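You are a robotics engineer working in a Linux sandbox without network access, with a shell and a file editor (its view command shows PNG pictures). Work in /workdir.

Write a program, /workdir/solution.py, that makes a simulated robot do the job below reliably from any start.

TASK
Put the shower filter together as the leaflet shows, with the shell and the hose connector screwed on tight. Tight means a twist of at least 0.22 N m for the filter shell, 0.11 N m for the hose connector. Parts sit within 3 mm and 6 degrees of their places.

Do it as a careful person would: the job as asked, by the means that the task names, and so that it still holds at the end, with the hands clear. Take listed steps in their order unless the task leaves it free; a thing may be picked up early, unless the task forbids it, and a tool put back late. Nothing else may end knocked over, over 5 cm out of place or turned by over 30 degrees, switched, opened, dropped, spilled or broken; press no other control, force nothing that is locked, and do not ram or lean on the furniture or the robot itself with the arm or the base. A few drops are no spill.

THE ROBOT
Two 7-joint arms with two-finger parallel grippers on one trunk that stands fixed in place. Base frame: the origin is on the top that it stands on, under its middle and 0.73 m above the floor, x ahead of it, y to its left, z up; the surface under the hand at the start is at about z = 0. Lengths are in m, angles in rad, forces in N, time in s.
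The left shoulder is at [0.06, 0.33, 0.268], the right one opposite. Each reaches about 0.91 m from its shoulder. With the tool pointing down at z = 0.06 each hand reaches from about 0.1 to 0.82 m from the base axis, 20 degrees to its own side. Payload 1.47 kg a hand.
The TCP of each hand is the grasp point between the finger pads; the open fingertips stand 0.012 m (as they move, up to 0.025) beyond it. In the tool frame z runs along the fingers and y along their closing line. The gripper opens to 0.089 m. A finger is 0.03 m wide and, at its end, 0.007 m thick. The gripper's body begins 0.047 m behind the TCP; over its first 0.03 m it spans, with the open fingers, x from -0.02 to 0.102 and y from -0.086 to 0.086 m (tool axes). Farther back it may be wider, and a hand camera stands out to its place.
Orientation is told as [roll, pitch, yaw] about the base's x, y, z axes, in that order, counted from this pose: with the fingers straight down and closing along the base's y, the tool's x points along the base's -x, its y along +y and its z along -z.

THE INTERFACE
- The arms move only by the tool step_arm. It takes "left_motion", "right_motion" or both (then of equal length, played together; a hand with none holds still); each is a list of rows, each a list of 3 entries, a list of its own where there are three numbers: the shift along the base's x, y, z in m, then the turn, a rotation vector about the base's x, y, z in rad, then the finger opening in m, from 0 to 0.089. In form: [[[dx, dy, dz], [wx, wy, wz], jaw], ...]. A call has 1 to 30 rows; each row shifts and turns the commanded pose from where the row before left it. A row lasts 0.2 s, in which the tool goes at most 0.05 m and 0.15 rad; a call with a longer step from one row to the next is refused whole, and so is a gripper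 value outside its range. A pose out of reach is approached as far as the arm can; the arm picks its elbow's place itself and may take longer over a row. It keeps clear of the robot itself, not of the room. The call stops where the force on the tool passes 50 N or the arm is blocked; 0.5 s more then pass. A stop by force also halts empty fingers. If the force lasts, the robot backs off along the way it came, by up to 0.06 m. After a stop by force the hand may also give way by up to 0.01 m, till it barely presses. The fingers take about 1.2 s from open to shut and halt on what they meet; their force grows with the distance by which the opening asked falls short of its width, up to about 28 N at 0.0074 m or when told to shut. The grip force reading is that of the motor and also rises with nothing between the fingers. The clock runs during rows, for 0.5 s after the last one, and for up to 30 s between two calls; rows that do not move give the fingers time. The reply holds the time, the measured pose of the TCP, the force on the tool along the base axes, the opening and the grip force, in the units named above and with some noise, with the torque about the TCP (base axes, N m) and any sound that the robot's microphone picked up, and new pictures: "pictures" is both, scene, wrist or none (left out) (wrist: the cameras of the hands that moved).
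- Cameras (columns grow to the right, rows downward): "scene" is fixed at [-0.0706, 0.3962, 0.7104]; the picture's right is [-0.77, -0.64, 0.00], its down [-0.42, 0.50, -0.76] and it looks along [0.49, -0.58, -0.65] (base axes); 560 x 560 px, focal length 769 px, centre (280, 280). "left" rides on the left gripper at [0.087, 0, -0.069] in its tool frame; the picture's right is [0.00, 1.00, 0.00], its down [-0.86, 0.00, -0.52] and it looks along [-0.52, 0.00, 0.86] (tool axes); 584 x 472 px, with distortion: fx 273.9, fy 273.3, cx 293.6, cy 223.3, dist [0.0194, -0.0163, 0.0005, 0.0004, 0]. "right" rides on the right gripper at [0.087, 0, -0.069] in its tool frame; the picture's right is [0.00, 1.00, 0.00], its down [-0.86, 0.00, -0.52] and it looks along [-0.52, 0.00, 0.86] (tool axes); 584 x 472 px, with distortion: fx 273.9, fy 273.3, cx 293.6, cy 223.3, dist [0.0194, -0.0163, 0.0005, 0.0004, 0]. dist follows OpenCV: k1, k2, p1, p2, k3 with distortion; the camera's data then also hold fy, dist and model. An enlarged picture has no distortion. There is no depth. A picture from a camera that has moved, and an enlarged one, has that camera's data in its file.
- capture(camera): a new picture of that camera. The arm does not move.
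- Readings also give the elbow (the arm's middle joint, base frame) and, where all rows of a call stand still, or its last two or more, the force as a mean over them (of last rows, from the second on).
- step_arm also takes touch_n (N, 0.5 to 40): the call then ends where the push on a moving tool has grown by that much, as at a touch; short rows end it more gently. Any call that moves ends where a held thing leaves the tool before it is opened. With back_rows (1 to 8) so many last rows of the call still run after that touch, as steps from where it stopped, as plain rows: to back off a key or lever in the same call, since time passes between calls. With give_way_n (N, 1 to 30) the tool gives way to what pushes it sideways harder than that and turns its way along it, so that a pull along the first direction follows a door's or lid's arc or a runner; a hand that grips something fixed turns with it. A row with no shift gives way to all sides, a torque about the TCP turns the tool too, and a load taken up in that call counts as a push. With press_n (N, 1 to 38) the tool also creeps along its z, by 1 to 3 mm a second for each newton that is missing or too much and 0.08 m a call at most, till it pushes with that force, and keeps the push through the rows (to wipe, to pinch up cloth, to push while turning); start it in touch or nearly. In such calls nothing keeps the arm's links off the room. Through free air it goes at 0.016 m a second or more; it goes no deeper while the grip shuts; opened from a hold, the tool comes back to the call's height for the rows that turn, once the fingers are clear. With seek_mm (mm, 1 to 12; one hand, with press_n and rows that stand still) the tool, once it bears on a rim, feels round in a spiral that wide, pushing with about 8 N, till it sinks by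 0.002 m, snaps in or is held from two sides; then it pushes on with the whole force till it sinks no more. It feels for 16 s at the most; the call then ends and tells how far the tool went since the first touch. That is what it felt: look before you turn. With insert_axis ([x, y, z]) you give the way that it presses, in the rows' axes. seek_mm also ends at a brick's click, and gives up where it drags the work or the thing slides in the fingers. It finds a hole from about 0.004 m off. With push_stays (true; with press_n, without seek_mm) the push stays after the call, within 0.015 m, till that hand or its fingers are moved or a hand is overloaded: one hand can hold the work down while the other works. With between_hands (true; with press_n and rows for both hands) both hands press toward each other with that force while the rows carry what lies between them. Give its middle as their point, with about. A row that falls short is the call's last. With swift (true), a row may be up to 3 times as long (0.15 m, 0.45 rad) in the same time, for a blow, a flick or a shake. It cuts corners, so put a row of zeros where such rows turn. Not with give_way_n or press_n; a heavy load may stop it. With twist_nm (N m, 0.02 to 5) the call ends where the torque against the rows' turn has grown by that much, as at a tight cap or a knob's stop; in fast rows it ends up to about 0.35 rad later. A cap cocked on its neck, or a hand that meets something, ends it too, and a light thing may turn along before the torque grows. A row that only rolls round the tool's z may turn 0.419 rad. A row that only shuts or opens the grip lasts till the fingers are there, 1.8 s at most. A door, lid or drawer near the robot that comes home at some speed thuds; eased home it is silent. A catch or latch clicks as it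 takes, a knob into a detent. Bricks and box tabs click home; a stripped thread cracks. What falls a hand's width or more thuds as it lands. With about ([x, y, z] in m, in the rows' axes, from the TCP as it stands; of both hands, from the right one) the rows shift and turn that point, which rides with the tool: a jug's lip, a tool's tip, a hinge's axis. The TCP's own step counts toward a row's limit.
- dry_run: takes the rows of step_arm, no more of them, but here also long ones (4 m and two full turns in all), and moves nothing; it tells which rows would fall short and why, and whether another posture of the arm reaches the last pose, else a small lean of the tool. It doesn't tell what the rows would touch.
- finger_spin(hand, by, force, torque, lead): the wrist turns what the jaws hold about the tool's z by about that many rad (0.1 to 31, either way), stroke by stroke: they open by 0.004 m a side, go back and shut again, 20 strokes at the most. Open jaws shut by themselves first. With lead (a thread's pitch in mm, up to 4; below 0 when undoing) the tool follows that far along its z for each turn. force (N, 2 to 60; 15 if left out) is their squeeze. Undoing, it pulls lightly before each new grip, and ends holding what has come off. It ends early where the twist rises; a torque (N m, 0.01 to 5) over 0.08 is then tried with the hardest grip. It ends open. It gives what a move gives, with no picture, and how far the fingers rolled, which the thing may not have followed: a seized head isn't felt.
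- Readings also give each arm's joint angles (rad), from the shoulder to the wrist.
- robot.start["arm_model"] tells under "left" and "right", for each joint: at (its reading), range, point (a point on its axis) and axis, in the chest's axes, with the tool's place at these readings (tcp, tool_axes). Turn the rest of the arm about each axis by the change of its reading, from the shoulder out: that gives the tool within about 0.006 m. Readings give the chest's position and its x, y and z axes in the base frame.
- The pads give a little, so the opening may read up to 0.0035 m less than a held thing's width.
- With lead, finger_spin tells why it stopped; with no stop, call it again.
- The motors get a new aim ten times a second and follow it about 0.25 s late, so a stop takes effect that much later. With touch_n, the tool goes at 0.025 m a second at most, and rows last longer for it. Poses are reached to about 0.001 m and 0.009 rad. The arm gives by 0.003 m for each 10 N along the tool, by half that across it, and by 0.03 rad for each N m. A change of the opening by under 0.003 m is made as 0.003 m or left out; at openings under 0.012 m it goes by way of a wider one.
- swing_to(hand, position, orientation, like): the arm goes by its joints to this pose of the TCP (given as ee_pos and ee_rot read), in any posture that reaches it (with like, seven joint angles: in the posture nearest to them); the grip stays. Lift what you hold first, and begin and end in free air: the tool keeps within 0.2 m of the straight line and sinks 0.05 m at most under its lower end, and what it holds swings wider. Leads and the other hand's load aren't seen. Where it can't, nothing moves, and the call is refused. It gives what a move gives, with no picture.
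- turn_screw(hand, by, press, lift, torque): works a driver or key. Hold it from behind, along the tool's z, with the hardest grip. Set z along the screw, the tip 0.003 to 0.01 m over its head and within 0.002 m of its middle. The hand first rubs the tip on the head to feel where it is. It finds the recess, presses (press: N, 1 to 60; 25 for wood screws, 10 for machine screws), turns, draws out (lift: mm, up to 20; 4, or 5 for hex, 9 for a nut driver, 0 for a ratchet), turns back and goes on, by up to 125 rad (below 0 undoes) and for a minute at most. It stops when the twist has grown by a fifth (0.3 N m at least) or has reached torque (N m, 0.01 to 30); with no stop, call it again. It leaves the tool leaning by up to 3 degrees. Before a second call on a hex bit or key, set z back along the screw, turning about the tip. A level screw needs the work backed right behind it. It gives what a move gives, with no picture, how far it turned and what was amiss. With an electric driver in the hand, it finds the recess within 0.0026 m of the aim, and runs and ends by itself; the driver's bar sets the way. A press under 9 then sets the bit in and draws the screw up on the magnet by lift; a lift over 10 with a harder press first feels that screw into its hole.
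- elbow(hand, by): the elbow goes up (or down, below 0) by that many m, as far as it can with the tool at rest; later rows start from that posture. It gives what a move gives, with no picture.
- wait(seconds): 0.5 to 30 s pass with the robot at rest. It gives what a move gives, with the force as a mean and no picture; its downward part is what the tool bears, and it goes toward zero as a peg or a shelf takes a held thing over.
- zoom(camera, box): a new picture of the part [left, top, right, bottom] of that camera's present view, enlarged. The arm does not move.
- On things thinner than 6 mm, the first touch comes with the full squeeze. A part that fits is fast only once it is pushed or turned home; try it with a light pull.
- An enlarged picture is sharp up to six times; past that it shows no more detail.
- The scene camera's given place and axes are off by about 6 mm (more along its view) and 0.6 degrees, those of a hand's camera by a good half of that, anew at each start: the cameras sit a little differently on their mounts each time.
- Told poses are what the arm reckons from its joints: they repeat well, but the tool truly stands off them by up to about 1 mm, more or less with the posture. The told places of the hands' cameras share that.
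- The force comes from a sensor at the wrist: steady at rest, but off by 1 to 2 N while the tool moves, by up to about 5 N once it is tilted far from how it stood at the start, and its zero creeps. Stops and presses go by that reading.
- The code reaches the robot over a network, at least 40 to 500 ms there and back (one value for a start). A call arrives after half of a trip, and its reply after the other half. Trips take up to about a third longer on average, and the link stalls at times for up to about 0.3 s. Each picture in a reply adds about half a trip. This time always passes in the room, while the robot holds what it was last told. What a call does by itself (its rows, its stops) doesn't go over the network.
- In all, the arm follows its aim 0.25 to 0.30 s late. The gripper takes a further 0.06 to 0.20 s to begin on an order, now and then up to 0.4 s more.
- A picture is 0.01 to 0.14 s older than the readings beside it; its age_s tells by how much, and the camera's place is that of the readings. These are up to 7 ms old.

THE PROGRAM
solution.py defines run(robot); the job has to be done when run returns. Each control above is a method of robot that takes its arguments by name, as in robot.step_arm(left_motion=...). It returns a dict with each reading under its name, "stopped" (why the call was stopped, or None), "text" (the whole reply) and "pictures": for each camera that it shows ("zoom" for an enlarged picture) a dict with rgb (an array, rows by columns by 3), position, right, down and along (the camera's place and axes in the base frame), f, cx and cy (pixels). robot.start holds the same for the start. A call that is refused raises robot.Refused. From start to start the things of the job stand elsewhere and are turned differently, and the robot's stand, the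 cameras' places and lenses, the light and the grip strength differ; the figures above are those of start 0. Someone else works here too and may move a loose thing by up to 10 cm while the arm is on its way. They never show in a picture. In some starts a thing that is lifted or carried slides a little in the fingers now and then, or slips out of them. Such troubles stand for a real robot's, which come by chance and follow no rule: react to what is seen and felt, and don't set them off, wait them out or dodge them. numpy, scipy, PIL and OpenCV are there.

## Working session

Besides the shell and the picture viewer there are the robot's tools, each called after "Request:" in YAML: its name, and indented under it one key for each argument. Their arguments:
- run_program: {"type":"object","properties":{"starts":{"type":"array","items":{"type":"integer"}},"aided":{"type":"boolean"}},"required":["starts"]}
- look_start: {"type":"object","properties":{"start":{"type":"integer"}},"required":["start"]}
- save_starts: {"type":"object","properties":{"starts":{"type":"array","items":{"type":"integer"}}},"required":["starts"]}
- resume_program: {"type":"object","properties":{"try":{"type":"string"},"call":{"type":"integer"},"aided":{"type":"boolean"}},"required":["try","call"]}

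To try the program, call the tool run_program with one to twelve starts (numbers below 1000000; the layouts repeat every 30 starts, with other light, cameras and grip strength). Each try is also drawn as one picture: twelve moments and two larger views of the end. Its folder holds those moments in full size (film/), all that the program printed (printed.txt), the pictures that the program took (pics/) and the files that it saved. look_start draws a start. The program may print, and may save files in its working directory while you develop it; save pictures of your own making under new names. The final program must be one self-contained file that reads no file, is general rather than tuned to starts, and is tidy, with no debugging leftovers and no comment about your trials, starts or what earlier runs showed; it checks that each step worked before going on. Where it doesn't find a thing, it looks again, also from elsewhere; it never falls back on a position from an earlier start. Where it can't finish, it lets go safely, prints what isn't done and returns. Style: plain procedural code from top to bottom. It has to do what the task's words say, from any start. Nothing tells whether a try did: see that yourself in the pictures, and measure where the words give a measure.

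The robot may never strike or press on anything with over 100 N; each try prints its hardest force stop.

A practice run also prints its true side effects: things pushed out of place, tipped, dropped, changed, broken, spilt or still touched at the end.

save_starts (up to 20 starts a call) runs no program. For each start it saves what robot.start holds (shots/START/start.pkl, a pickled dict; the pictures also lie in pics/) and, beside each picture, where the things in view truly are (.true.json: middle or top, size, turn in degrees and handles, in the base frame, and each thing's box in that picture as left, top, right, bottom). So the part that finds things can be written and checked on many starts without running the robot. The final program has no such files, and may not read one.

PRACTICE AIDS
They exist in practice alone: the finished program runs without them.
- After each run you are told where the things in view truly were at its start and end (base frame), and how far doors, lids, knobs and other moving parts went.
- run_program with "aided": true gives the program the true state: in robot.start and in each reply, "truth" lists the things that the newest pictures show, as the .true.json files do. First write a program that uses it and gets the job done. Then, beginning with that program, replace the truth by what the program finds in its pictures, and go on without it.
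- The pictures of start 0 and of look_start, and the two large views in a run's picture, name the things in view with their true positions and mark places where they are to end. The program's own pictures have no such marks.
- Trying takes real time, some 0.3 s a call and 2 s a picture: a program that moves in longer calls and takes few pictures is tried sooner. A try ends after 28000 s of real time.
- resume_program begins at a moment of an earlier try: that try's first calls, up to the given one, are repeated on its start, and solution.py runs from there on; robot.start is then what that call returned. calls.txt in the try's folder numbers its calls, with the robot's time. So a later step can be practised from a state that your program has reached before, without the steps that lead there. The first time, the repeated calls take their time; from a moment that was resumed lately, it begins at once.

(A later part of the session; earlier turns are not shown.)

Request:
run_program:
  starts: [0,2,17,24]
  aided: true

```text
start 0: the program ran to its end; ended at 587 s after 293 calls; force stops 0; side effects: none; picture: runs/023_start0/film.png
truly, at the start (base frame, m): filter cup middle [0.338, 0.105, 0.033], turned 127.0 degrees; strainer middle [0.197, -0.094, 0.035], turned 89.0 degrees; pleated cartridge middle [0.41, -0.116, 0.039], turned 171.0 degrees; sealing ring middle [0.236, -0.28, 0.02], turned -95.0 degrees; filter shell middle [0.429, -0.207, 0.045], turned 177.0 degrees; hose connector middle [0.487, -0.005, 0.013], turned 124.0 degrees; shower filter leaflet middle [0.6, -0.173, 0.133], turned -90.0 degrees; teal work board middle [0.302, -0.16, 0.009], turned -95.0 degrees; face cloth middle [0.462, 0.393, 0.018], its own corners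 [[0.519, 0.395, 0.003], [0.496, 0.291, 0.018], [0.442, 0.271, 0.029], [0.519, 0.509, 0.003]], 29% lying open
truly, at the end (base frame, m): filter cup middle [0.27, 0.002, 0.038], turned -53.0 degrees; strainer middle [0.269, 0.002, 0.059], turned -76.0 degrees; pleated cartridge middle [0.269, 0.001, 0.071], turned 4.0 degrees; sealing ring middle [0.27, 0.002, 0.053], turned 98.0 degrees; filter shell middle [0.27, 0.002, 0.091], turned 99.0 degrees; hose connector middle [0.37, -0.048, 0.023], turned 111.0 degrees; face cloth middle [0.462, 0.393, 0.018], its own corners [[0.519, 0.395, 0.003], [0.496, 0.291, 0.018], [0.442, 0.271, 0.029], [0.519, 0.509, 0.003]], 29% lying open
Trying again: the right hand finds no free way to its work.
Trying again: the right hand finds no free way to its work.
Trying again: the connector is not in the hand as it should be.
Not fitted: connector

start 2: the program ran to its end; ended at 900 s after 392 calls; force stops 0; side effects: none; picture: runs/023_start2/film.png
truly, at the start (base frame, m): filter cup middle [0.384, 0.183, 0.038], turned -21.0 degrees; strainer middle [0.24, 0.099, 0.035], turned -135.0 degrees; pleated cartridge middle [0.439, -0.044, 0.039], turned -1.0 degrees; sealing ring middle [0.24, -0.18, 0.02], turned -93.0 degrees; filter shell middle [0.407, -0.159, 0.045], turned 42.0 degrees; hose connector middle [0.372, -0.001, 0.028], turned 144.0 degrees; shower filter leaflet middle [0.593, -0.039, 0.133], turned -92.0 degrees; teal work board middle [0.302, -0.058, 0.009], turned -93.0 degrees; face cloth middle [0.462, 0.493, 0.018], its own corners [[0.52, 0.495, 0.003], [0.496, 0.391, 0.018], [0.442, 0.371, 0.029], [0.519, 0.609, 0.003]], 29% lying open
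truly, at the end (base frame, m): filter cup middle [0.246, -0.029, 0.038], turned 120.0 degrees; strainer middle [0.246, -0.029, 0.059], turned 22.0 degrees; pleated cartridge middle [0.245, -0.03, 0.071], turned 155.0 degrees; sealing ring middle [0.246, -0.029, 0.053], turned 67.0 degrees; filter shell middle [0.246, -0.029, 0.09], turned -165.0 degrees; hose connector middle [0.246, -0.029, 0.13], turned 27.0 degrees; teal work board middle [0.302, -0.058, 0.009], turned -93.0 degrees; shower filter leaflet middle [0.593, -0.039, 0.133], turned -92.0 degrees
Trying again: the left arm has no free way to the side.
The hands are not back at the sides: the left arm has no free way to the side.
The filter is put together.

start 17: the program ran to its end; ended at 512 s after 270 calls; force stops 0; side effects: none; picture: runs/023_start17/film.png
truly, at the start (base frame, m): filter cup middle [0.404, 0.297, 0.029], turned -8.0 degrees; strainer middle [0.176, 0.036, 0.032], turned -67.0 degrees; pleated cartridge middle [0.39, 0.038, 0.039], turned -118.0 degrees; sealing ring middle [0.269, -0.123, 0.02], turned -91.0 degrees; filter shell middle [0.413, -0.128, 0.045], turned -119.0 degrees; hose connector middle [0.407, 0.108, 0.028], turned -158.0 degrees; teal work board middle [0.326, 0.001, 0.009], turned -91.0 degrees; shower filter leaflet middle [0.587, 0.041, 0.133], turned -90.0 degrees
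truly, at the end (base frame, m): filter cup middle [0.294, -0.017, 0.038], turned 77.0 degrees; pleated cartridge middle [0.294, -0.018, 0.071], turned 98.0 degrees; sealing ring middle [0.294, -0.016, 0.053], turned 118.0 degrees; filter shell middle [0.294, -0.017, 0.09], turned 0.0 degrees; hose connector middle [0.407, 0.108, 0.028], turned -158.0 degrees; teal work board middle [0.326, 0.001, 0.009], turned -91.0 degrees; shower filter leaflet middle [0.587, 0.041, 0.133], turned -90.0 degrees
Trying again: the right hand finds no free way to its work.
Trying again: the left arm has no free way to the side.
Trying again: the left arm has no free way to the side.
The hands are not back at the sides: the left arm has no free way to the side.
Not fitted: connector

start 24: the program ran to its end; ended at 704 s after 326 calls; force stops 0; side effects: none; picture: runs/023_start24/film.png
truly, at the start (base frame, m): filter cup middle [0.295, -0.088, 0.038], turned 167.0 degrees; strainer middle [0.114, -0.034, 0.031], turned 43.0 degrees; pleated cartridge middle [0.334, 0.052, 0.039], turned -168.0 degrees; sealing ring middle [0.215, -0.175, 0.02], turned -90.0 degrees; filter shell middle [0.34, -0.22, 0.045], turned 144.0 degrees; hose connector middle [0.365, -0.07, 0.028], turned -74.0 degrees; shower filter leaflet middle [0.533, -0.074, 0.133], turned -91.0 degrees; teal work board middle [0.27, -0.05, 0.009], turned -90.0 degrees
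truly, at the end (base frame, m): filter cup middle [0.243, -0.047, 0.038], turned 29.0 degrees; pleated cartridge middle [0.243, -0.048, 0.071], turned 68.0 degrees; sealing ring middle [0.243, -0.047, 0.053], turned 146.0 degrees; filter shell middle [0.243, -0.047, 0.09], turned 107.0 degrees; hose connector middle [0.243, -0.047, 0.13], turned -173.0 degrees; face cloth middle [0.412, 0.493, 0.018], its own corners [[0.47, 0.495, 0.003], [0.446, 0.391, 0.018], [0.392, 0.371, 0.029], [0.469, 0.609, 0.003]], 29% lying open
The filter is put together.
```

```bash
cd /workdir && wc -l src/*.py && cat src/a_head.py src/c_arm.py
```

```text
  202 src/a_head.py
  125 src/b_vision.py
  200 src/c_arm.py
  105 src/d_move.py
  320 src/e_find.py
  447 src/f_steps.py
 1399 total
"""Assemble the shower filter: cup, strainer, cartridge, sealing ring, shell, hose connector."""
import itertools
from types import SimpleNamespace

import cv2
import numpy as np
from scipy import ndimage
from scipy.spatial.distance import cdist
from scipy.spatial.transform import Rotation

UP = np.array([0.0, 0.0, 1.0])
SIDE = {"left": 1, "right": -1}
OTHER = {"left": "right", "right": "left"}
TOOL_DOWN = np.diag([-1.0, 1.0, -1.0])
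CAMERA_PLACE = np.array([0.087, 0, -0.069, 0])
CAMERA_TILT = np.array([[0.856, 0, 0.517, 0], [0, 1, 0, 0], [-0.517, 0, 0.856, 0], [0, 0, 0, 1]])
MAST = np.array([[[-0.12, -0.03, 0.08], [0.077, 0.03, 0.11]], [[-0.057, -0.057, 0], [0.057, 0.057, 0.09]],
                 [[-0.15, -0.03, 0], [0.025, 0.03, 1.2]]])
OPEN = 0.089
GIVE = 0.00038
STATIONS = [(0.41, 0.2, 0.42, 0.0), (0.34, 0.17, 0.36, 0.5), (0.42, 0.38, 0.38, 0.0), (0.33, 0.22, 0.4, -2.6)]
BOARD_HALF = np.array([0.14, 0.25])
BOARD_TOP = 0.01
RAILS = np.array([-0.055, -0.125, 0.0]), np.array([0.04, 0.022, 0.017])
LEAFLET = np.array([0.193, 0.42, 0.265])

# Every part is a body of revolution. Its half section is a list of corners in mm:
# (radius, height, whether the corner shows as an edge, colour of the face up to the next corner).
# A pose is (middle of the foot, unit axis).
SECTIONS = {
    "cup": [(0, 0, 0, ""), (21.5, 0, 0, ""), (21.5, 13, 1, "white"), (29.8, 20.2, 1, "white"),
            (29.8, 25.6, 1, "blue"), (29.8, 37.4, 1, "white"), (29.8, 39.8, 1, "white"), (26.2, 39.8, 0, "white"),
            (26.2, 55.8, 1, "white"), (23.4, 55.8, 1, "white"), (23.4, 24, 0, "white"), (0, 24, 0, "")],
    "strainer": [(0, 0, 0, "blue"), (22.85, 0.4, 1, "blue"), (22.85, 7.4, 1, "blue"), (21, 8.2, 1, "white"),
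                 (11.5, 8.3, 1, "blue"), (5.9, 8.3, 0, "blue"), (6, 48.8, 1, "blue"), (0, 50, 0, "")],
    "cartridge": [(6.6, 0.4, 1, "green"), (22.3, 0.4, 1, "green"), (22.3, 5.6, 1, "cream"), (22.3, 52.3, 1, "green"),
                  (22.3, 57.2, 1, "green"), (6.6, 57.2, 1, "")],
    "ring": [(26.6, 0.3, 1, "red"), (29.8, 0.3, 1, "red"), (29.8, 5.8, 1, "red"), (26.6, 5.8, 1, "red")],
    "shell": [(0, 52, 0, "white"), (26.5, 45, 0, "white"), (26.5, 0, 1, "white"), (29.8, 0, 1, "white"),
              (29.8, 47.5, 1, "white"), (10.1, 59.3, 1, ""), (10.1, 68.8, 1, ""), (0, 68.8, 0, "")],
    "connector": [(0, 12, 0, ""), (10.5, 12, 0, ""), (10.5, 0, 1, ""), (15, 0, 1, ""), (15, 14.5, 1, "steel"),
                  (10, 21.2, 1, ""), (8.6, 21.2, 0, ""), (8.6, 34, 1, "steel"), (5, 35, 1, "steel"), (0, 35, 0, "")],
}
ORDER = ["strainer", "cartridge", "ring", "shell", "connector"]
SYMMETRIC = ["cartridge", "ring"]
STAGES = ["cup"] + [f"cup with {name}" for name in ORDER]
SEAT = {"cup": 0.0, "strainer": 0.024, "cartridge": 0.032, "ring": 0.04, "shell": 0.046, "connector": 0.106}
LOWERED = {"strainer": 0.023, "cartridge": 0.031, "ring": 0.0905, "shell": 0.052, "connector": 0.111}

TWIST = {"shell": 0.31, "connector": 0.16}
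STIFFNESS = 5.0
LONG_STROKE, SHORT_STROKE = 4.2, 0.4
HOLD_BEARINGS = [-1.7, -1.57, -1.85, -1.35]
SITE = np.array([[0.2, -0.2], [0.33, 0.06]])
HOVER = 0.07
MOST_SETBACKS = 3

# Height, radius, main colour and its height, tilt when lying, and the grasp: width, height, depth behind the fingertips.
SIZES = {
    "cup": (0.056, 0.03, "white", 0.036, 1.6, 0.059, 0.034, 0.011),
    "strainer": (0.05, 0.023, "blue", 0.015, 1.95, 0.012, 0.042, 0.008),
    "cartridge": (0.058, 0.0225, "green", 0.05, 1.57, 0.044, 0.042, 0.011),
    "ring": (0.006, 0.03, "red", 0.003, 1.57, 0.035, 0.0026, 0.0),
    "shell": (0.069, 0.03, "white", 0.036, 1.57, 0.059, 0.036, 0.012),
    "connector": (0.035, 0.015, "steel", 0.017, 1.8, 0.03, 0.01, 0.007),
    "cup with strainer": (0.074, 0.03, "white", 0.036, 1.6, 0.059, 0.034, 0.011),
    "cup with cartridge": (0.09, 0.03, "green", 0.087, 1.65, 0.059, 0.036, 0.008),
    "cup with ring": (0.09, 0.03, "green", 0.087, 1.6, 0.059, 0.036, 0.008),
    "cup with shell": (0.115, 0.03, "white", 0.075, 1.57, 0.059, 0.08, 0.012),
    "cup with connector": (0.141, 0.03, "white", 0.075, 1.57, 0.059, 0.089, 0.009),
}
HEIGHT, RADIUS, MAIN_COLOUR, COLOUR_HEIGHT, LYING_TILT, WIDTH, GRASP_HEIGHT, GRASP_DEPTH = (
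    dict(zip(SIZES, column)) for column in zip(*SIZES.values()))
FREE, RESTING, LEVEL = (0.004, 0.003, 0.15), (0.004, 0.0005, 0.15), (0.004, 1e-6, 1e-6)
SEEN, CLEAR = 0.25, 0.42
FIELDS = {}

# Each colour is a stretch in the plane (log red/green, log blue/green): its two ends and its width.
COLOURS = {
    "blue": ((-0.2, 0.17), (-0.8, 0.55), 0.08), "teal": ((-0.28, -0.03), (-0.5, 0.0), 0.06),
    "green": ((-0.36, -0.23), (-0.65, -0.44), 0.07), "white": ((-0.03, -0.01), (0.03, -0.07), 0.055),
    "wood": ((0.12, -0.23), (0.4, -0.52), 0.055), "yellow": ((0.04, -0.52), (0.22, -1.2), 0.06),
    "red": ((0.5, -0.12), (1.3, -0.27), 0.12), "cream": ((-0.1, -0.15), (0.06, -0.16), 0.07),
    "steel": ((-0.08, -0.03), (0.03, -0.07), 0.07),
}


class Setback(Exception):
    """A step did not work and has to be tried anew."""


# ---------------------------------------------------------------- geometry

def unit(v):
    return np.asarray(v, float) / (np.linalg.norm(v, axis=-1, keepdims=True) + 1e-12)


def turn(vector):
    return cv2.Rodrigues(np.array(vector, float))[0]


def turn_vector(rot):
    return Rotation.from_matrix(rot).as_rotvec()


def frame(z, x):
    """Axes (as columns) with this z and an x as near as can be to the given one."""
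    z = unit(z)
    x = np.asarray(x, float) + [1e-7, 2e-7, 0]
    x = unit(x - z * (x @ z))
    return np.stack([x, np.cross(z, x), z], 1)


def direction(bearing, tilt=np.pi / 2):
    return np.array([np.cos(bearing) * np.sin(tilt), np.sin(bearing) * np.sin(tilt), np.cos(tilt)])


def angle(a, b):
    return float(np.arccos(np.clip(np.dot(a, b), -1, 1)))


def middle(name, pose):
    return pose[0] + pose[1] * HEIGHT[name] / 2


def sections(name):
    """The half sections (corners in m, edge flags, colours) of a part or of the cup with the parts fitted so far."""
    seats = {name: 0} if name in SECTIONS else {part: SEAT[part] for part in ["cup"] + ORDER[:STAGES.index(name)]}
    columns = [(seat, *zip(*SECTIONS[part])) for part, seat in seats.items()]
    return [(np.column_stack([r, z]) / 1000 + [0, seat], np.array(edge, bool), tint) for seat, r, z, edge, tint in columns]


def part_distance(name, pose, points):
    """Signed distance of points from a part's surface."""
    if name not in FIELDS:
        solid = np.zeros((1400, 800), np.uint8)
        for (corners, _, _), side in itertools.product(sections(name), (1, -1)):
            cv2.fillPoly(solid, [np.round(corners * [side, 1] * 8000 + [400, 120]).astype(np.int32)], 1)
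        FIELDS[name] = (ndimage.distance_transform_edt(1 - solid) - ndimage.distance_transform_edt(solid)) / 8000
    offset = points - pose[0]
    z = offset @ pose[1]
    r = np.sqrt(np.maximum(np.einsum("...i,...i", offset, offset) - z * z, 0))
    zc, rc = np.clip(z, -0.014, 0.159), np.minimum(r, 0.049)
    near = FIELDS[name][(zc * 8000 + 120.5).astype(int), (rc * 8000 + 400.5).astype(int)]
    far = np.hypot(np.maximum(r - RADIUS[name], 0), z - np.clip(z, 0, HEIGHT[name]))
    return np.where(far > 0.01, np.maximum(near, far), near)


def circles(corners, spacing):
    """Points about `spacing` apart on circles (radius, height), their tangents and their circle's index."""
    counts = np.maximum(4, (2 * np.pi * corners[:, 0] / spacing).astype(int))
    index = np.repeat(np.arange(len(corners)), counts)
    phi = np.concatenate([np.arange(n) * 2 * np.pi / n for n in counts])
    r, z = corners[index].T
    return np.stack([r * np.cos(phi), r * np.sin(phi), z], 1), np.stack([-np.sin(phi), np.cos(phi), 0 * z], 1), index


def surface(name, pose, spacing):
    """Points spread over a part's faces, with the colour and the outward normal of each."""
    rings, colours, slopes = [], [], []
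    for corners, _, tints in sections(name):
        for a, b, tint in zip(corners, np.roll(corners, -1, 0), tints):
            n = max(1, round(np.linalg.norm(b - a) / spacing))
            rings += [a + (b - a) * (i + 0.5) / n for i in range(n)]
            colours += [tint] * n
            slopes += [unit(b - a)] * n
    points, tangents, index = circles(np.array(rings), spacing)
    dr, dz = np.array(slopes)[index].T[..., None]
    axes = frame(pose[1], [1, 0, 0])
    return pose[0] + points @ axes.T, np.array(colours)[index], (np.cross(tangents, UP) * dz - UP * dr) @ axes.T


def outline(name, pose, eye, spacing):
    """Points and tangents of a part's edges and of its silhouette as seen from `eye`."""
    axes = frame(pose[1], eye - pose[0])
    ex, _, ez = (eye - pose[0]) @ axes
    lines = []
    for corners, edges, _ in sections(name):
        lines.append(circles(corners[edges], spacing)[:2])
        for a, b in zip(corners, np.roll(corners, -1, 0)):
            dr, dz = b - a
            cos = (dz * a[0] + dr * (ez - a[1])) / (dz * ex + 1e-12)
            if dz > 0.002 and abs(cos) < 1 and a[0] > 0:
                n = max(1, round(np.hypot(dr, dz) / spacing))
                r, z = (a + np.outer((np.arange(n) + 0.5) / n, b - a)).T
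                for sin in np.sqrt(1 - cos * cos) * np.array([1, -1]):
                    lines.append((np.stack([r * cos, r * sin, z], 1), np.tile(unit([dr * cos, dr * sin, dz]), (n, 1))))
    points, tangents = (np.concatenate(column) for column in zip(*lines))
    return pose[0] + points @ axes.T, tangents @ axes.T


def rest_height(name, axis):
    """How high a part's middle is over a level top that it rests on."""
    r, z = np.vstack([section[0] for section in sections(name)]).T
    return -((z - HEIGHT[name] / 2) * axis[2] - r * np.hypot(*axis[:2])).min()


def fingertip(jaw):
    """How far the fingertips stand beyond the TCP at this opening."""
    return float(np.interp(jaw, [0, 0.02, 0.044, 0.054, 0.07, 0.089], [0.0248, 0.025, 0.0232, 0.0218, 0.0185, 0.012]))


# ---------------------------------------------------------------- arm model and clearance

def load_arm(start, hand):
    told = {key: np.array(value, float) for key, value in start["arm_model"][hand].items()}
    chest, axes = np.array(start["chest position"]), np.array(start["chest axes"])
    tool = told["tool_axes"] @ axes
    return SimpleNamespace(at=told["at"], low=told["range"][:, 0], high=told["range"][:, 1],
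                           point=chest + told["point"] @ axes, axis=unit(told["axis"] @ axes),
                           tcp=chest + told["tcp"] @ axes, rot=frame(tool[2], tool[0]))


def forward(arm, joints):
    """For rows of joint angles: TCP, tool axes, joint points and joint axes."""
    rot, shift = np.tile(np.eye(3), (len(joints), 1, 1)), np.zeros((len(joints), 3))
    points, axes = [], []
    for point, axis, by in zip(arm.point, arm.axis, (joints - arm.at).T[..., None, None]):
        points.append(rot @ point + shift)
        axes.append(rot @ axis)
        skew = np.array([[0, -axis[2], axis[1]], [axis[2], 0, -axis[0]], [-axis[1], axis[0], 0]])
        rot = rot @ (np.eye(3) + np.sin(by) * skew + (1 - np.cos(by)) * (skew @ skew))
        shift = points[-1] - rot @ point
    return rot @ arm.tcp + shift, rot @ arm.rot, np.stack(points, 1), np.stack(axes, 1)


def solve(arm, joints, tool, rounds, relax=0.0):
    """Move rows of joint angles to a tool pose; `relax` draws them away from their ends. Also gives the misses."""
    for i in range(rounds):
        position, rot, points, axes = forward(arm, joints)
        miss = np.hstack([tool[0] - position, turn_vector(tool[1] @ rot.swapaxes(1, 2))])[..., None]
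        jacobian = np.concatenate([np.cross(axes, position[:, None] - points), axes], 2).swapaxes(1, 2)
        inverse = jacobian.swapaxes(1, 2) @ np.linalg.inv(jacobian @ jacobian.swapaxes(1, 2) + 2e-4 * np.eye(6))
        away = np.clip(joints, arm.low + 0.5, arm.high - 0.5) - joints - joints * [0, 0, 0.1, 0, 0, 0, 0]
        free = (relax * (i < rounds - 4) * away)[..., None]
        change = (free + inverse @ (miss - jacobian @ free))[..., 0]
        joints = np.clip(joints + change / np.maximum(1, abs(change).max(1, keepdims=True) / 0.4), arm.low, arm.high)
    return joints, abs(miss).max((1, 2))


def between(a, b, share):
    """The tool pose that lies this share of the straight way from a to b."""
    return a[0] + (b[0] - a[0]) * share, turn(turn_vector(b[1] @ a[1].T) * share) @ a[1]


def beads(a, b):
    """A row of balls (x, y, z, radius) from ball a to ball b."""
    return np.linspace(a, b, 2 + int(np.linalg.norm(np.subtract(a, b)[:3]) / a[3] / 1.2))


def block(low, high, radius):
    """Balls that fill a box."""
    grid = [np.linspace(a + radius, b - radius, int((b - a) / radius / 1.8 + 0.8)) for a, b in zip(low, high)]
    return np.array(list(itertools.product(*grid, [radius])))


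def hand_balls(jaw):
    """The fingers, their links, the body with its back box, and the camera, in the tool frame."""
    half, tip = jaw / 2, fingertip(jaw)
    knuckle = [0, 0.049 + 0.33 * jaw, -0.045 - 0.15 * jaw, 0.009]
    side = np.vstack([block([-0.016, half, tip - 0.038], [0.016, half + 0.007, tip], 0.0035),
                      beads([0, half + 0.008, tip - 0.015, 0.007], [0, half + 0.008, tip - 0.035, 0.007]),
                      beads([-0.008, half + 0.011, tip - 0.041, 0.007], [0.008, half + 0.011, tip - 0.041, 0.007]),
                      beads([0, half + 0.014, tip - 0.044, 0.008], knuckle), beads(knuckle, [0, 0.045, -0.078, 0.009]),
                      beads([0, 0.034, -0.066, 0.023], [0, 0.02, -0.13, 0.036])])
    return np.vstack([side, side * [1, -1, 1, 1], block([-0.022, -0.048, -0.062], [0.022, 0.048, -0.046], 0.008),
                      beads([0, 0, -0.07, 0.024], [0, 0, -0.18, 0.043]),
                      block([-0.057, -0.018, -0.121], [-0.045, 0.018, -0.077], 0.006),
                      beads([0.08, 0, -0.087, 0.008], [0.038, 0, -0.122, 0.008]),
                      block([-0.014, -0.014, -0.024], [0.014, 0.014, 0], 0.006) @ CAMERA_TILT + CAMERA_PLACE])


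def arm_balls(arm, joints, carried):
    """For rows of joint angles: balls round the links, and the `carried` balls of the tool frame, in the room."""
    position, rot, points, axes = forward(arm, joints)
    shoulder, elbow, wrist = points[:, 1], points[:, 3], points[:, 5]
    forearm = wrist + axes[:, 4] * ((elbow - wrist) * axes[:, 4]).sum(1, keepdims=True)
    centres, radii = [], []
    for a, b, sizes in ((shoulder * [1, 1, 0.1], shoulder, [0.075, 0.065, 0.075, 0.11]),
                        (shoulder, points[:, 2], [0.1, 0.08, 0.075, 0.075]), (elbow, forearm, [0.095, 0.08]),
                        (forearm, wrist, [0.07, 0.06, 0.055, 0.05, 0.05, 0.06, 0.075]),
                        (position - rot[..., 2] * 0.25, position - rot[..., 2] * 0.21, [0.06, 0.05])):
        centres += list(np.linspace(a, b, len(sizes)))
        radii += sizes
    centres = np.concatenate([np.stack(centres, 1), position[:, None] + carried[:, :3] @ rot.swapaxes(1, 2)], 1)
    return centres, np.r_[radii, carried[:, 3]]


def box_distance(points, low, high):
    outside = np.maximum(low - points, points - high)
    return np.linalg.norm(np.maximum(outside, 0), axis=-1) + np.minimum(outside.max(-1), 0)


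def board_margin(job, points):
    """How far inside the board's edge points lie."""
    return (BOARD_HALF - abs((points - job.board[0]) @ job.board[1])[..., :2]).min(-1)


def ground(job, points):
    return np.where(board_margin(job, points) > 0, BOARD_TOP, 0.0)


def leaflet_distance(job, points):
    local = (points - job.leaflet[0]) @ job.leaflet[1]
    return np.maximum(box_distance(local, LEAFLET * [0, -0.5, 0], LEAFLET * [1, 0.5, 1]), local @ [-0.883, 0, 0.47])


def room_distance(job, points, skip=()):
    """Distance of points from everything but the arms, the ground and the things named in `skip`."""
    gap = np.minimum.reduce([box_distance(points, *box) for box in MAST] + [leaflet_distance(job, points) - 0.002])
    low = points[..., 2] < 0.22
    near, lows = points[low], [gap[low]]
    lows += [part_distance(name, pose, near) for name, pose in job.parts.items() if name not in skip]
    lows += [box_distance((near - at) @ axes, -half, half) for name, (at, axes, half) in job.boxes.items()
             if name not in skip]
    gap[low] = np.minimum.reduce(lows)
    return gap


def clearance(job, centres, radii, skip=()):
    """The least room that sets of balls have; the ground's height is known well, so it needs less of it."""
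    floor = np.where(board_margin(job, centres) > -radii - 0.004, BOARD_TOP, 0.0)
    return np.minimum(room_distance(job, centres, skip) - radii, 2 * (centres[..., 2] - radii - floor)).min(-1)


def hand_clearance(job, tool, jaw, skip=()):
    balls = hand_balls(jaw)
    return clearance(job, tool[0] + balls[:, :3] @ tool[1].T, balls[:, 3], skip)


def arm_clearance(job, hand, joints, carried, skip=()):
    """The least room of an arm at rows of joint angles, toward the room, its own base and the other arm."""
    centres, radii = arm_balls(job.arm[hand], joints, carried)
    other = OTHER[hand]
    fixed, sizes = arm_balls(job.arm[other], joints_of(job, other)[None], tool_balls(job, other))
    gaps = clearance(job, centres[:, 4:], radii[4:], skip)
    for i, balls in enumerate(centres):
        gaps[i] = min(gaps[i], (cdist(balls, fixed[0]) - radii[:, None] - sizes).min(),
                      (cdist(balls[15:], balls[:4]) - radii[15:, None] - radii[:4]).min() + 0.03)
    return gaps


def tool_balls(job, hand):
    """The hand at its present opening, with what it holds."""
    balls = hand_balls(reading(job, hand, "gripper_width"))
    if job.held[hand]:
        points = surface(*job.held[hand], 0.012)[0]
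        balls = np.vstack([balls, np.column_stack([points, np.full(len(points), 0.003)])])
    return balls


def postures(job, hand, tools):
    """Joint angles for the first tool pose from which the arm can run through the others; the best come first."""
    arm, now = job.arm[hand], joints_of(job, hand)
    out = tools[0][0] - arm.point[0]
    upright = np.array([np.arctan2(out[1], out[0]) * arm.axis[0, 2], 0, 0, 2.2, 0, 1, 0])
    seeds = upright + np.random.default_rng(0).uniform(-1, 1, (48, 7)) * [1.5, 1, 1.2, 0.4, 2.8, 0.5, 3]
    seeds[:3] = upright + np.outer([-2, 0, 2], np.eye(7)[6])
    first, miss = solve(arm, np.vstack([now, seeds]), tools[0], 45, 0.3)
    first = first[miss < 0.001]
    if not len(first):
        return first
    joints, merit = first, np.full(len(first), np.inf)
    for a, b in zip(tools[:1] + tools, tools):
        count = 1 + int(max(np.linalg.norm(b[0] - a[0]) / 0.06, np.linalg.norm(turn_vector(b[1] @ a[1].T)) / 0.25))
        for i in range(count):
            joints, miss = solve(arm, joints, between(a, b, (i + 1) / count), 5)
            play = np.minimum(joints - arm.low, arm.high - joints).min(1)
            room = arm_clearance(job, hand, joints, np.zeros((0, 4)))
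            ease = 6 * np.minimum(play, 0.3) + 30 * np.minimum(room, 0.04) + 2 * np.minimum(abs(joints[:, 5]), 0.4)
            merit = np.minimum(merit, np.where((miss < 0.001) & (play > 0.08) & (room > 0.008) & (joints[:, 3] > 0.85),
                                               ease, -np.inf))
    merit -= 0.4 * abs(first[:, 2]) + 0.1 * abs(first[:, 4]) + 0.05 * abs(first - now).sum(1)
    order = np.argsort(-merit)
    return first[order[np.isfinite(merit[order])]]


def route(job, hand, goal):
    """Joint angles to pass through on a free way to `goal`, or None."""
    arm, carried = job.arm[hand], tool_balls(job, hand)
    ends = np.array([joints_of(job, hand), goal])
    places = forward(arm, ends)[0]
    need = np.minimum(arm_clearance(job, hand, ends, carried) - 0.002, 0.02)
    count = 2 + int(abs(ends[1] - ends[0]).max() / 1.2)
    ways = [ends]
    for height, inward in itertools.product((0.0, 0.18, 0.24, 0.3, 0.38), (0, 0.6, 1)):
        shares = np.linspace(0, 1, count + 1)[:, None]
        stops, line = ends[0] + shares * (ends[1] - ends[0]), places[0] + shares * (places[1] - places[0])
        line[:, 2] = np.maximum(line[:, 2], height)
        line[1:-1, :2] += inward * ([0.34, SIDE[hand] * 0.22] - line[1:-1, :2])
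        ways.append((stops, line))
    for way in ways:
        if way is not ends:
            way = np.vstack([ends[0], solve(arm, way[0], (way[1], forward(arm, way[0])[1]), 12)[0], ends[1]])
            way = np.clip(way, np.minimum(arm.low + 0.08, ends.min(0)), np.maximum(arm.high - 0.08, ends.max(0)))
        fine = np.vstack([np.linspace(a, b, 2 + int(abs(b - a).max() / 0.07)) for a, b in zip(way, way[1:])])
        wanted = np.minimum((need + 0.2 * cdist(forward(arm, fine)[0], places)).min(1), 0.02)
        if all(np.all(arm_clearance(job, hand, fine[i::4], carried) >= wanted[i::4]) for i in range(min(4, len(fine)))):
            return way
    return None
```

```bash
cd /workdir && cat src/d_move.py
```

```text
# ---------------------------------------------------------------- moving

def reading(job, hand, name):
    return job.reply[f"{hand}_{name}"]


def joints_of(job, hand):
    return np.array(reading(job, hand, "joint angles"))


def tool_of(job, hand):
    rot = Rotation.from_euler("xyz", reading(job, hand, "ee_rot")).as_matrix() @ TOOL_DOWN
    return np.array(reading(job, hand, "ee_pos")), rot


def shifted(tool, by):
    return tool[0] + by, tool[1]


def step(job, hand, shift=(0, 0, 0), spin=(0, 0, 0), rows=1, **options):
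    """Shift and turn a hand in equal rows, keeping track of its commanded pose. Tells why it stopped, if it did."""
    row = [(np.array(shift) / rows).tolist(), (np.array(spin) / rows).tolist(), float(job.jaw[hand])]
    job.reply = job.robot.step_arm(**{f"{hand}_motion": [row] * rows}, **options)
    tool, force = tool_of(job, hand), np.array(reading(job, hand, "wrist_force"))
    job.aim[hand] = job.aim[hand][0] + shift, turn(spin) @ job.aim[hand][1]
    if "press_n" in options:
        job.aim[hand] = shifted(tool, -UP * GIVE * force[2])
    elif job.reply["stopped"] or np.linalg.norm(job.aim[hand][0] - tool[0]) > 0.0015 + GIVE * np.linalg.norm(force):
        job.aim[hand] = tool
    return job.reply["stopped"]


def move(job, hand, tool, pace=0.02, **options):
    """Go straight to a tool pose, `pace` metres a row."""
    shift, spin = tool[0] - job.aim[hand][0], turn_vector(tool[1] @ job.aim[hand][1].T)
    rows = 1 + int(max(np.linalg.norm(shift) / pace, np.linalg.norm(spin) / 0.14))
    stopped = step(job, hand, shift, spin, min(rows, 30), **options)
    if stopped and "left the tool" in job.reply["text"] and not job.held[hand]:
        return move(job, hand, tool, pace, **options)
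    return stopped


def grip(job, hand, jaw):
    job.jaw[hand] = jaw
    step(job, hand)
    return reading(job, hand, "gripper_width")


def swing(job, hand, joints, depth=0):
    """Go by the joints, in as many legs as it takes for each to be nearly straight."""
    line = np.linspace(joints_of(job, hand), joints, 9)
    places, rots = forward(job.arm[hand], line)[:2]
    bow = abs(places - np.linspace(places[0], places[-1], 9)).max()
    if depth > 2 or (bow < 0.12 and places[:, 2].min() > places[[0, -1], 2].min() - 0.03):
        try:
            job.reply = job.robot.swing_to(hand=hand, position=places[-1].tolist(), like=joints.tolist(),
                                           orientation=Rotation.from_matrix(rots[-1] @ TOOL_DOWN).as_euler("xyz").tolist())
            job.aim[hand] = tool_of(job, hand) if job.reply["stopped"] else (places[-1], rots[-1])
            if job.reply["stopped"]:
                raise Setback(f"the {hand} arm was stopped on its way")
            return
        except job.robot.Refused:
            if depth > 2:
                raise Setback(f"the {hand} arm cannot go the way planned") from None
    swing(job, hand, line[4], depth + 1)
    swing(job, hand, joints, depth + 1)


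def travel(job, hand, tools):
    """Bring a hand by a free way to the first tool pose, ready to run through the others. False if there is none."""
    for goal in postures(job, hand, tools)[:12:3]:
        way = route(job, hand, goal)
        if way is not None:
            for a, b in zip(way, way[1:]):
                if abs(b - a).max() > 0.01:
                    swing(job, hand, b)
            return True
    return False


def tool_down(position, bearing):
    """The tool pointing down, its camera on the side given by `bearing`."""
    return np.array(position, float), frame(-UP, direction(bearing))


def park(job, hand):
    tool = tool_down([0.33, SIDE[hand] * 0.52, 0.33], SIDE[hand] * 0.6)
    if np.linalg.norm(tool_of(job, hand)[0] - tool[0]) > 0.02 and not travel(job, hand, [tool]):
        raise Setback(f"the {hand} arm has no free way to the side")


def look(job, hand, point, radius):
    """An enlarged picture of the surroundings of a point by a hand's camera, or None if it is out of view."""
    tool = tool_of(job, hand)
    x, y, z = ((point - tool[0]) @ tool[1] - CAMERA_PLACE[:3]) @ CAMERA_TILT[:3, :3].T
    at, half = np.array([293, 223]) + 274 * np.array([y, -x]) / max(z, 0.03), 274 * radius / max(z, 0.03)
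    box = np.clip([at - [1.2 * half, half], at + [1.2 * half, half]], 0, [584, 472]).astype(int)
    return zoom(job, hand, box.ravel().tolist()) if min(box[1] - box[0]) > 30 else None


def zoom(job, hand, box):
    picture = job.robot.zoom(camera=hand, box=box)["pictures"]["zoom"]
    return make_view(picture, tool_of(job, hand), reading(job, hand, "gripper_width"), job.mount[hand])
```

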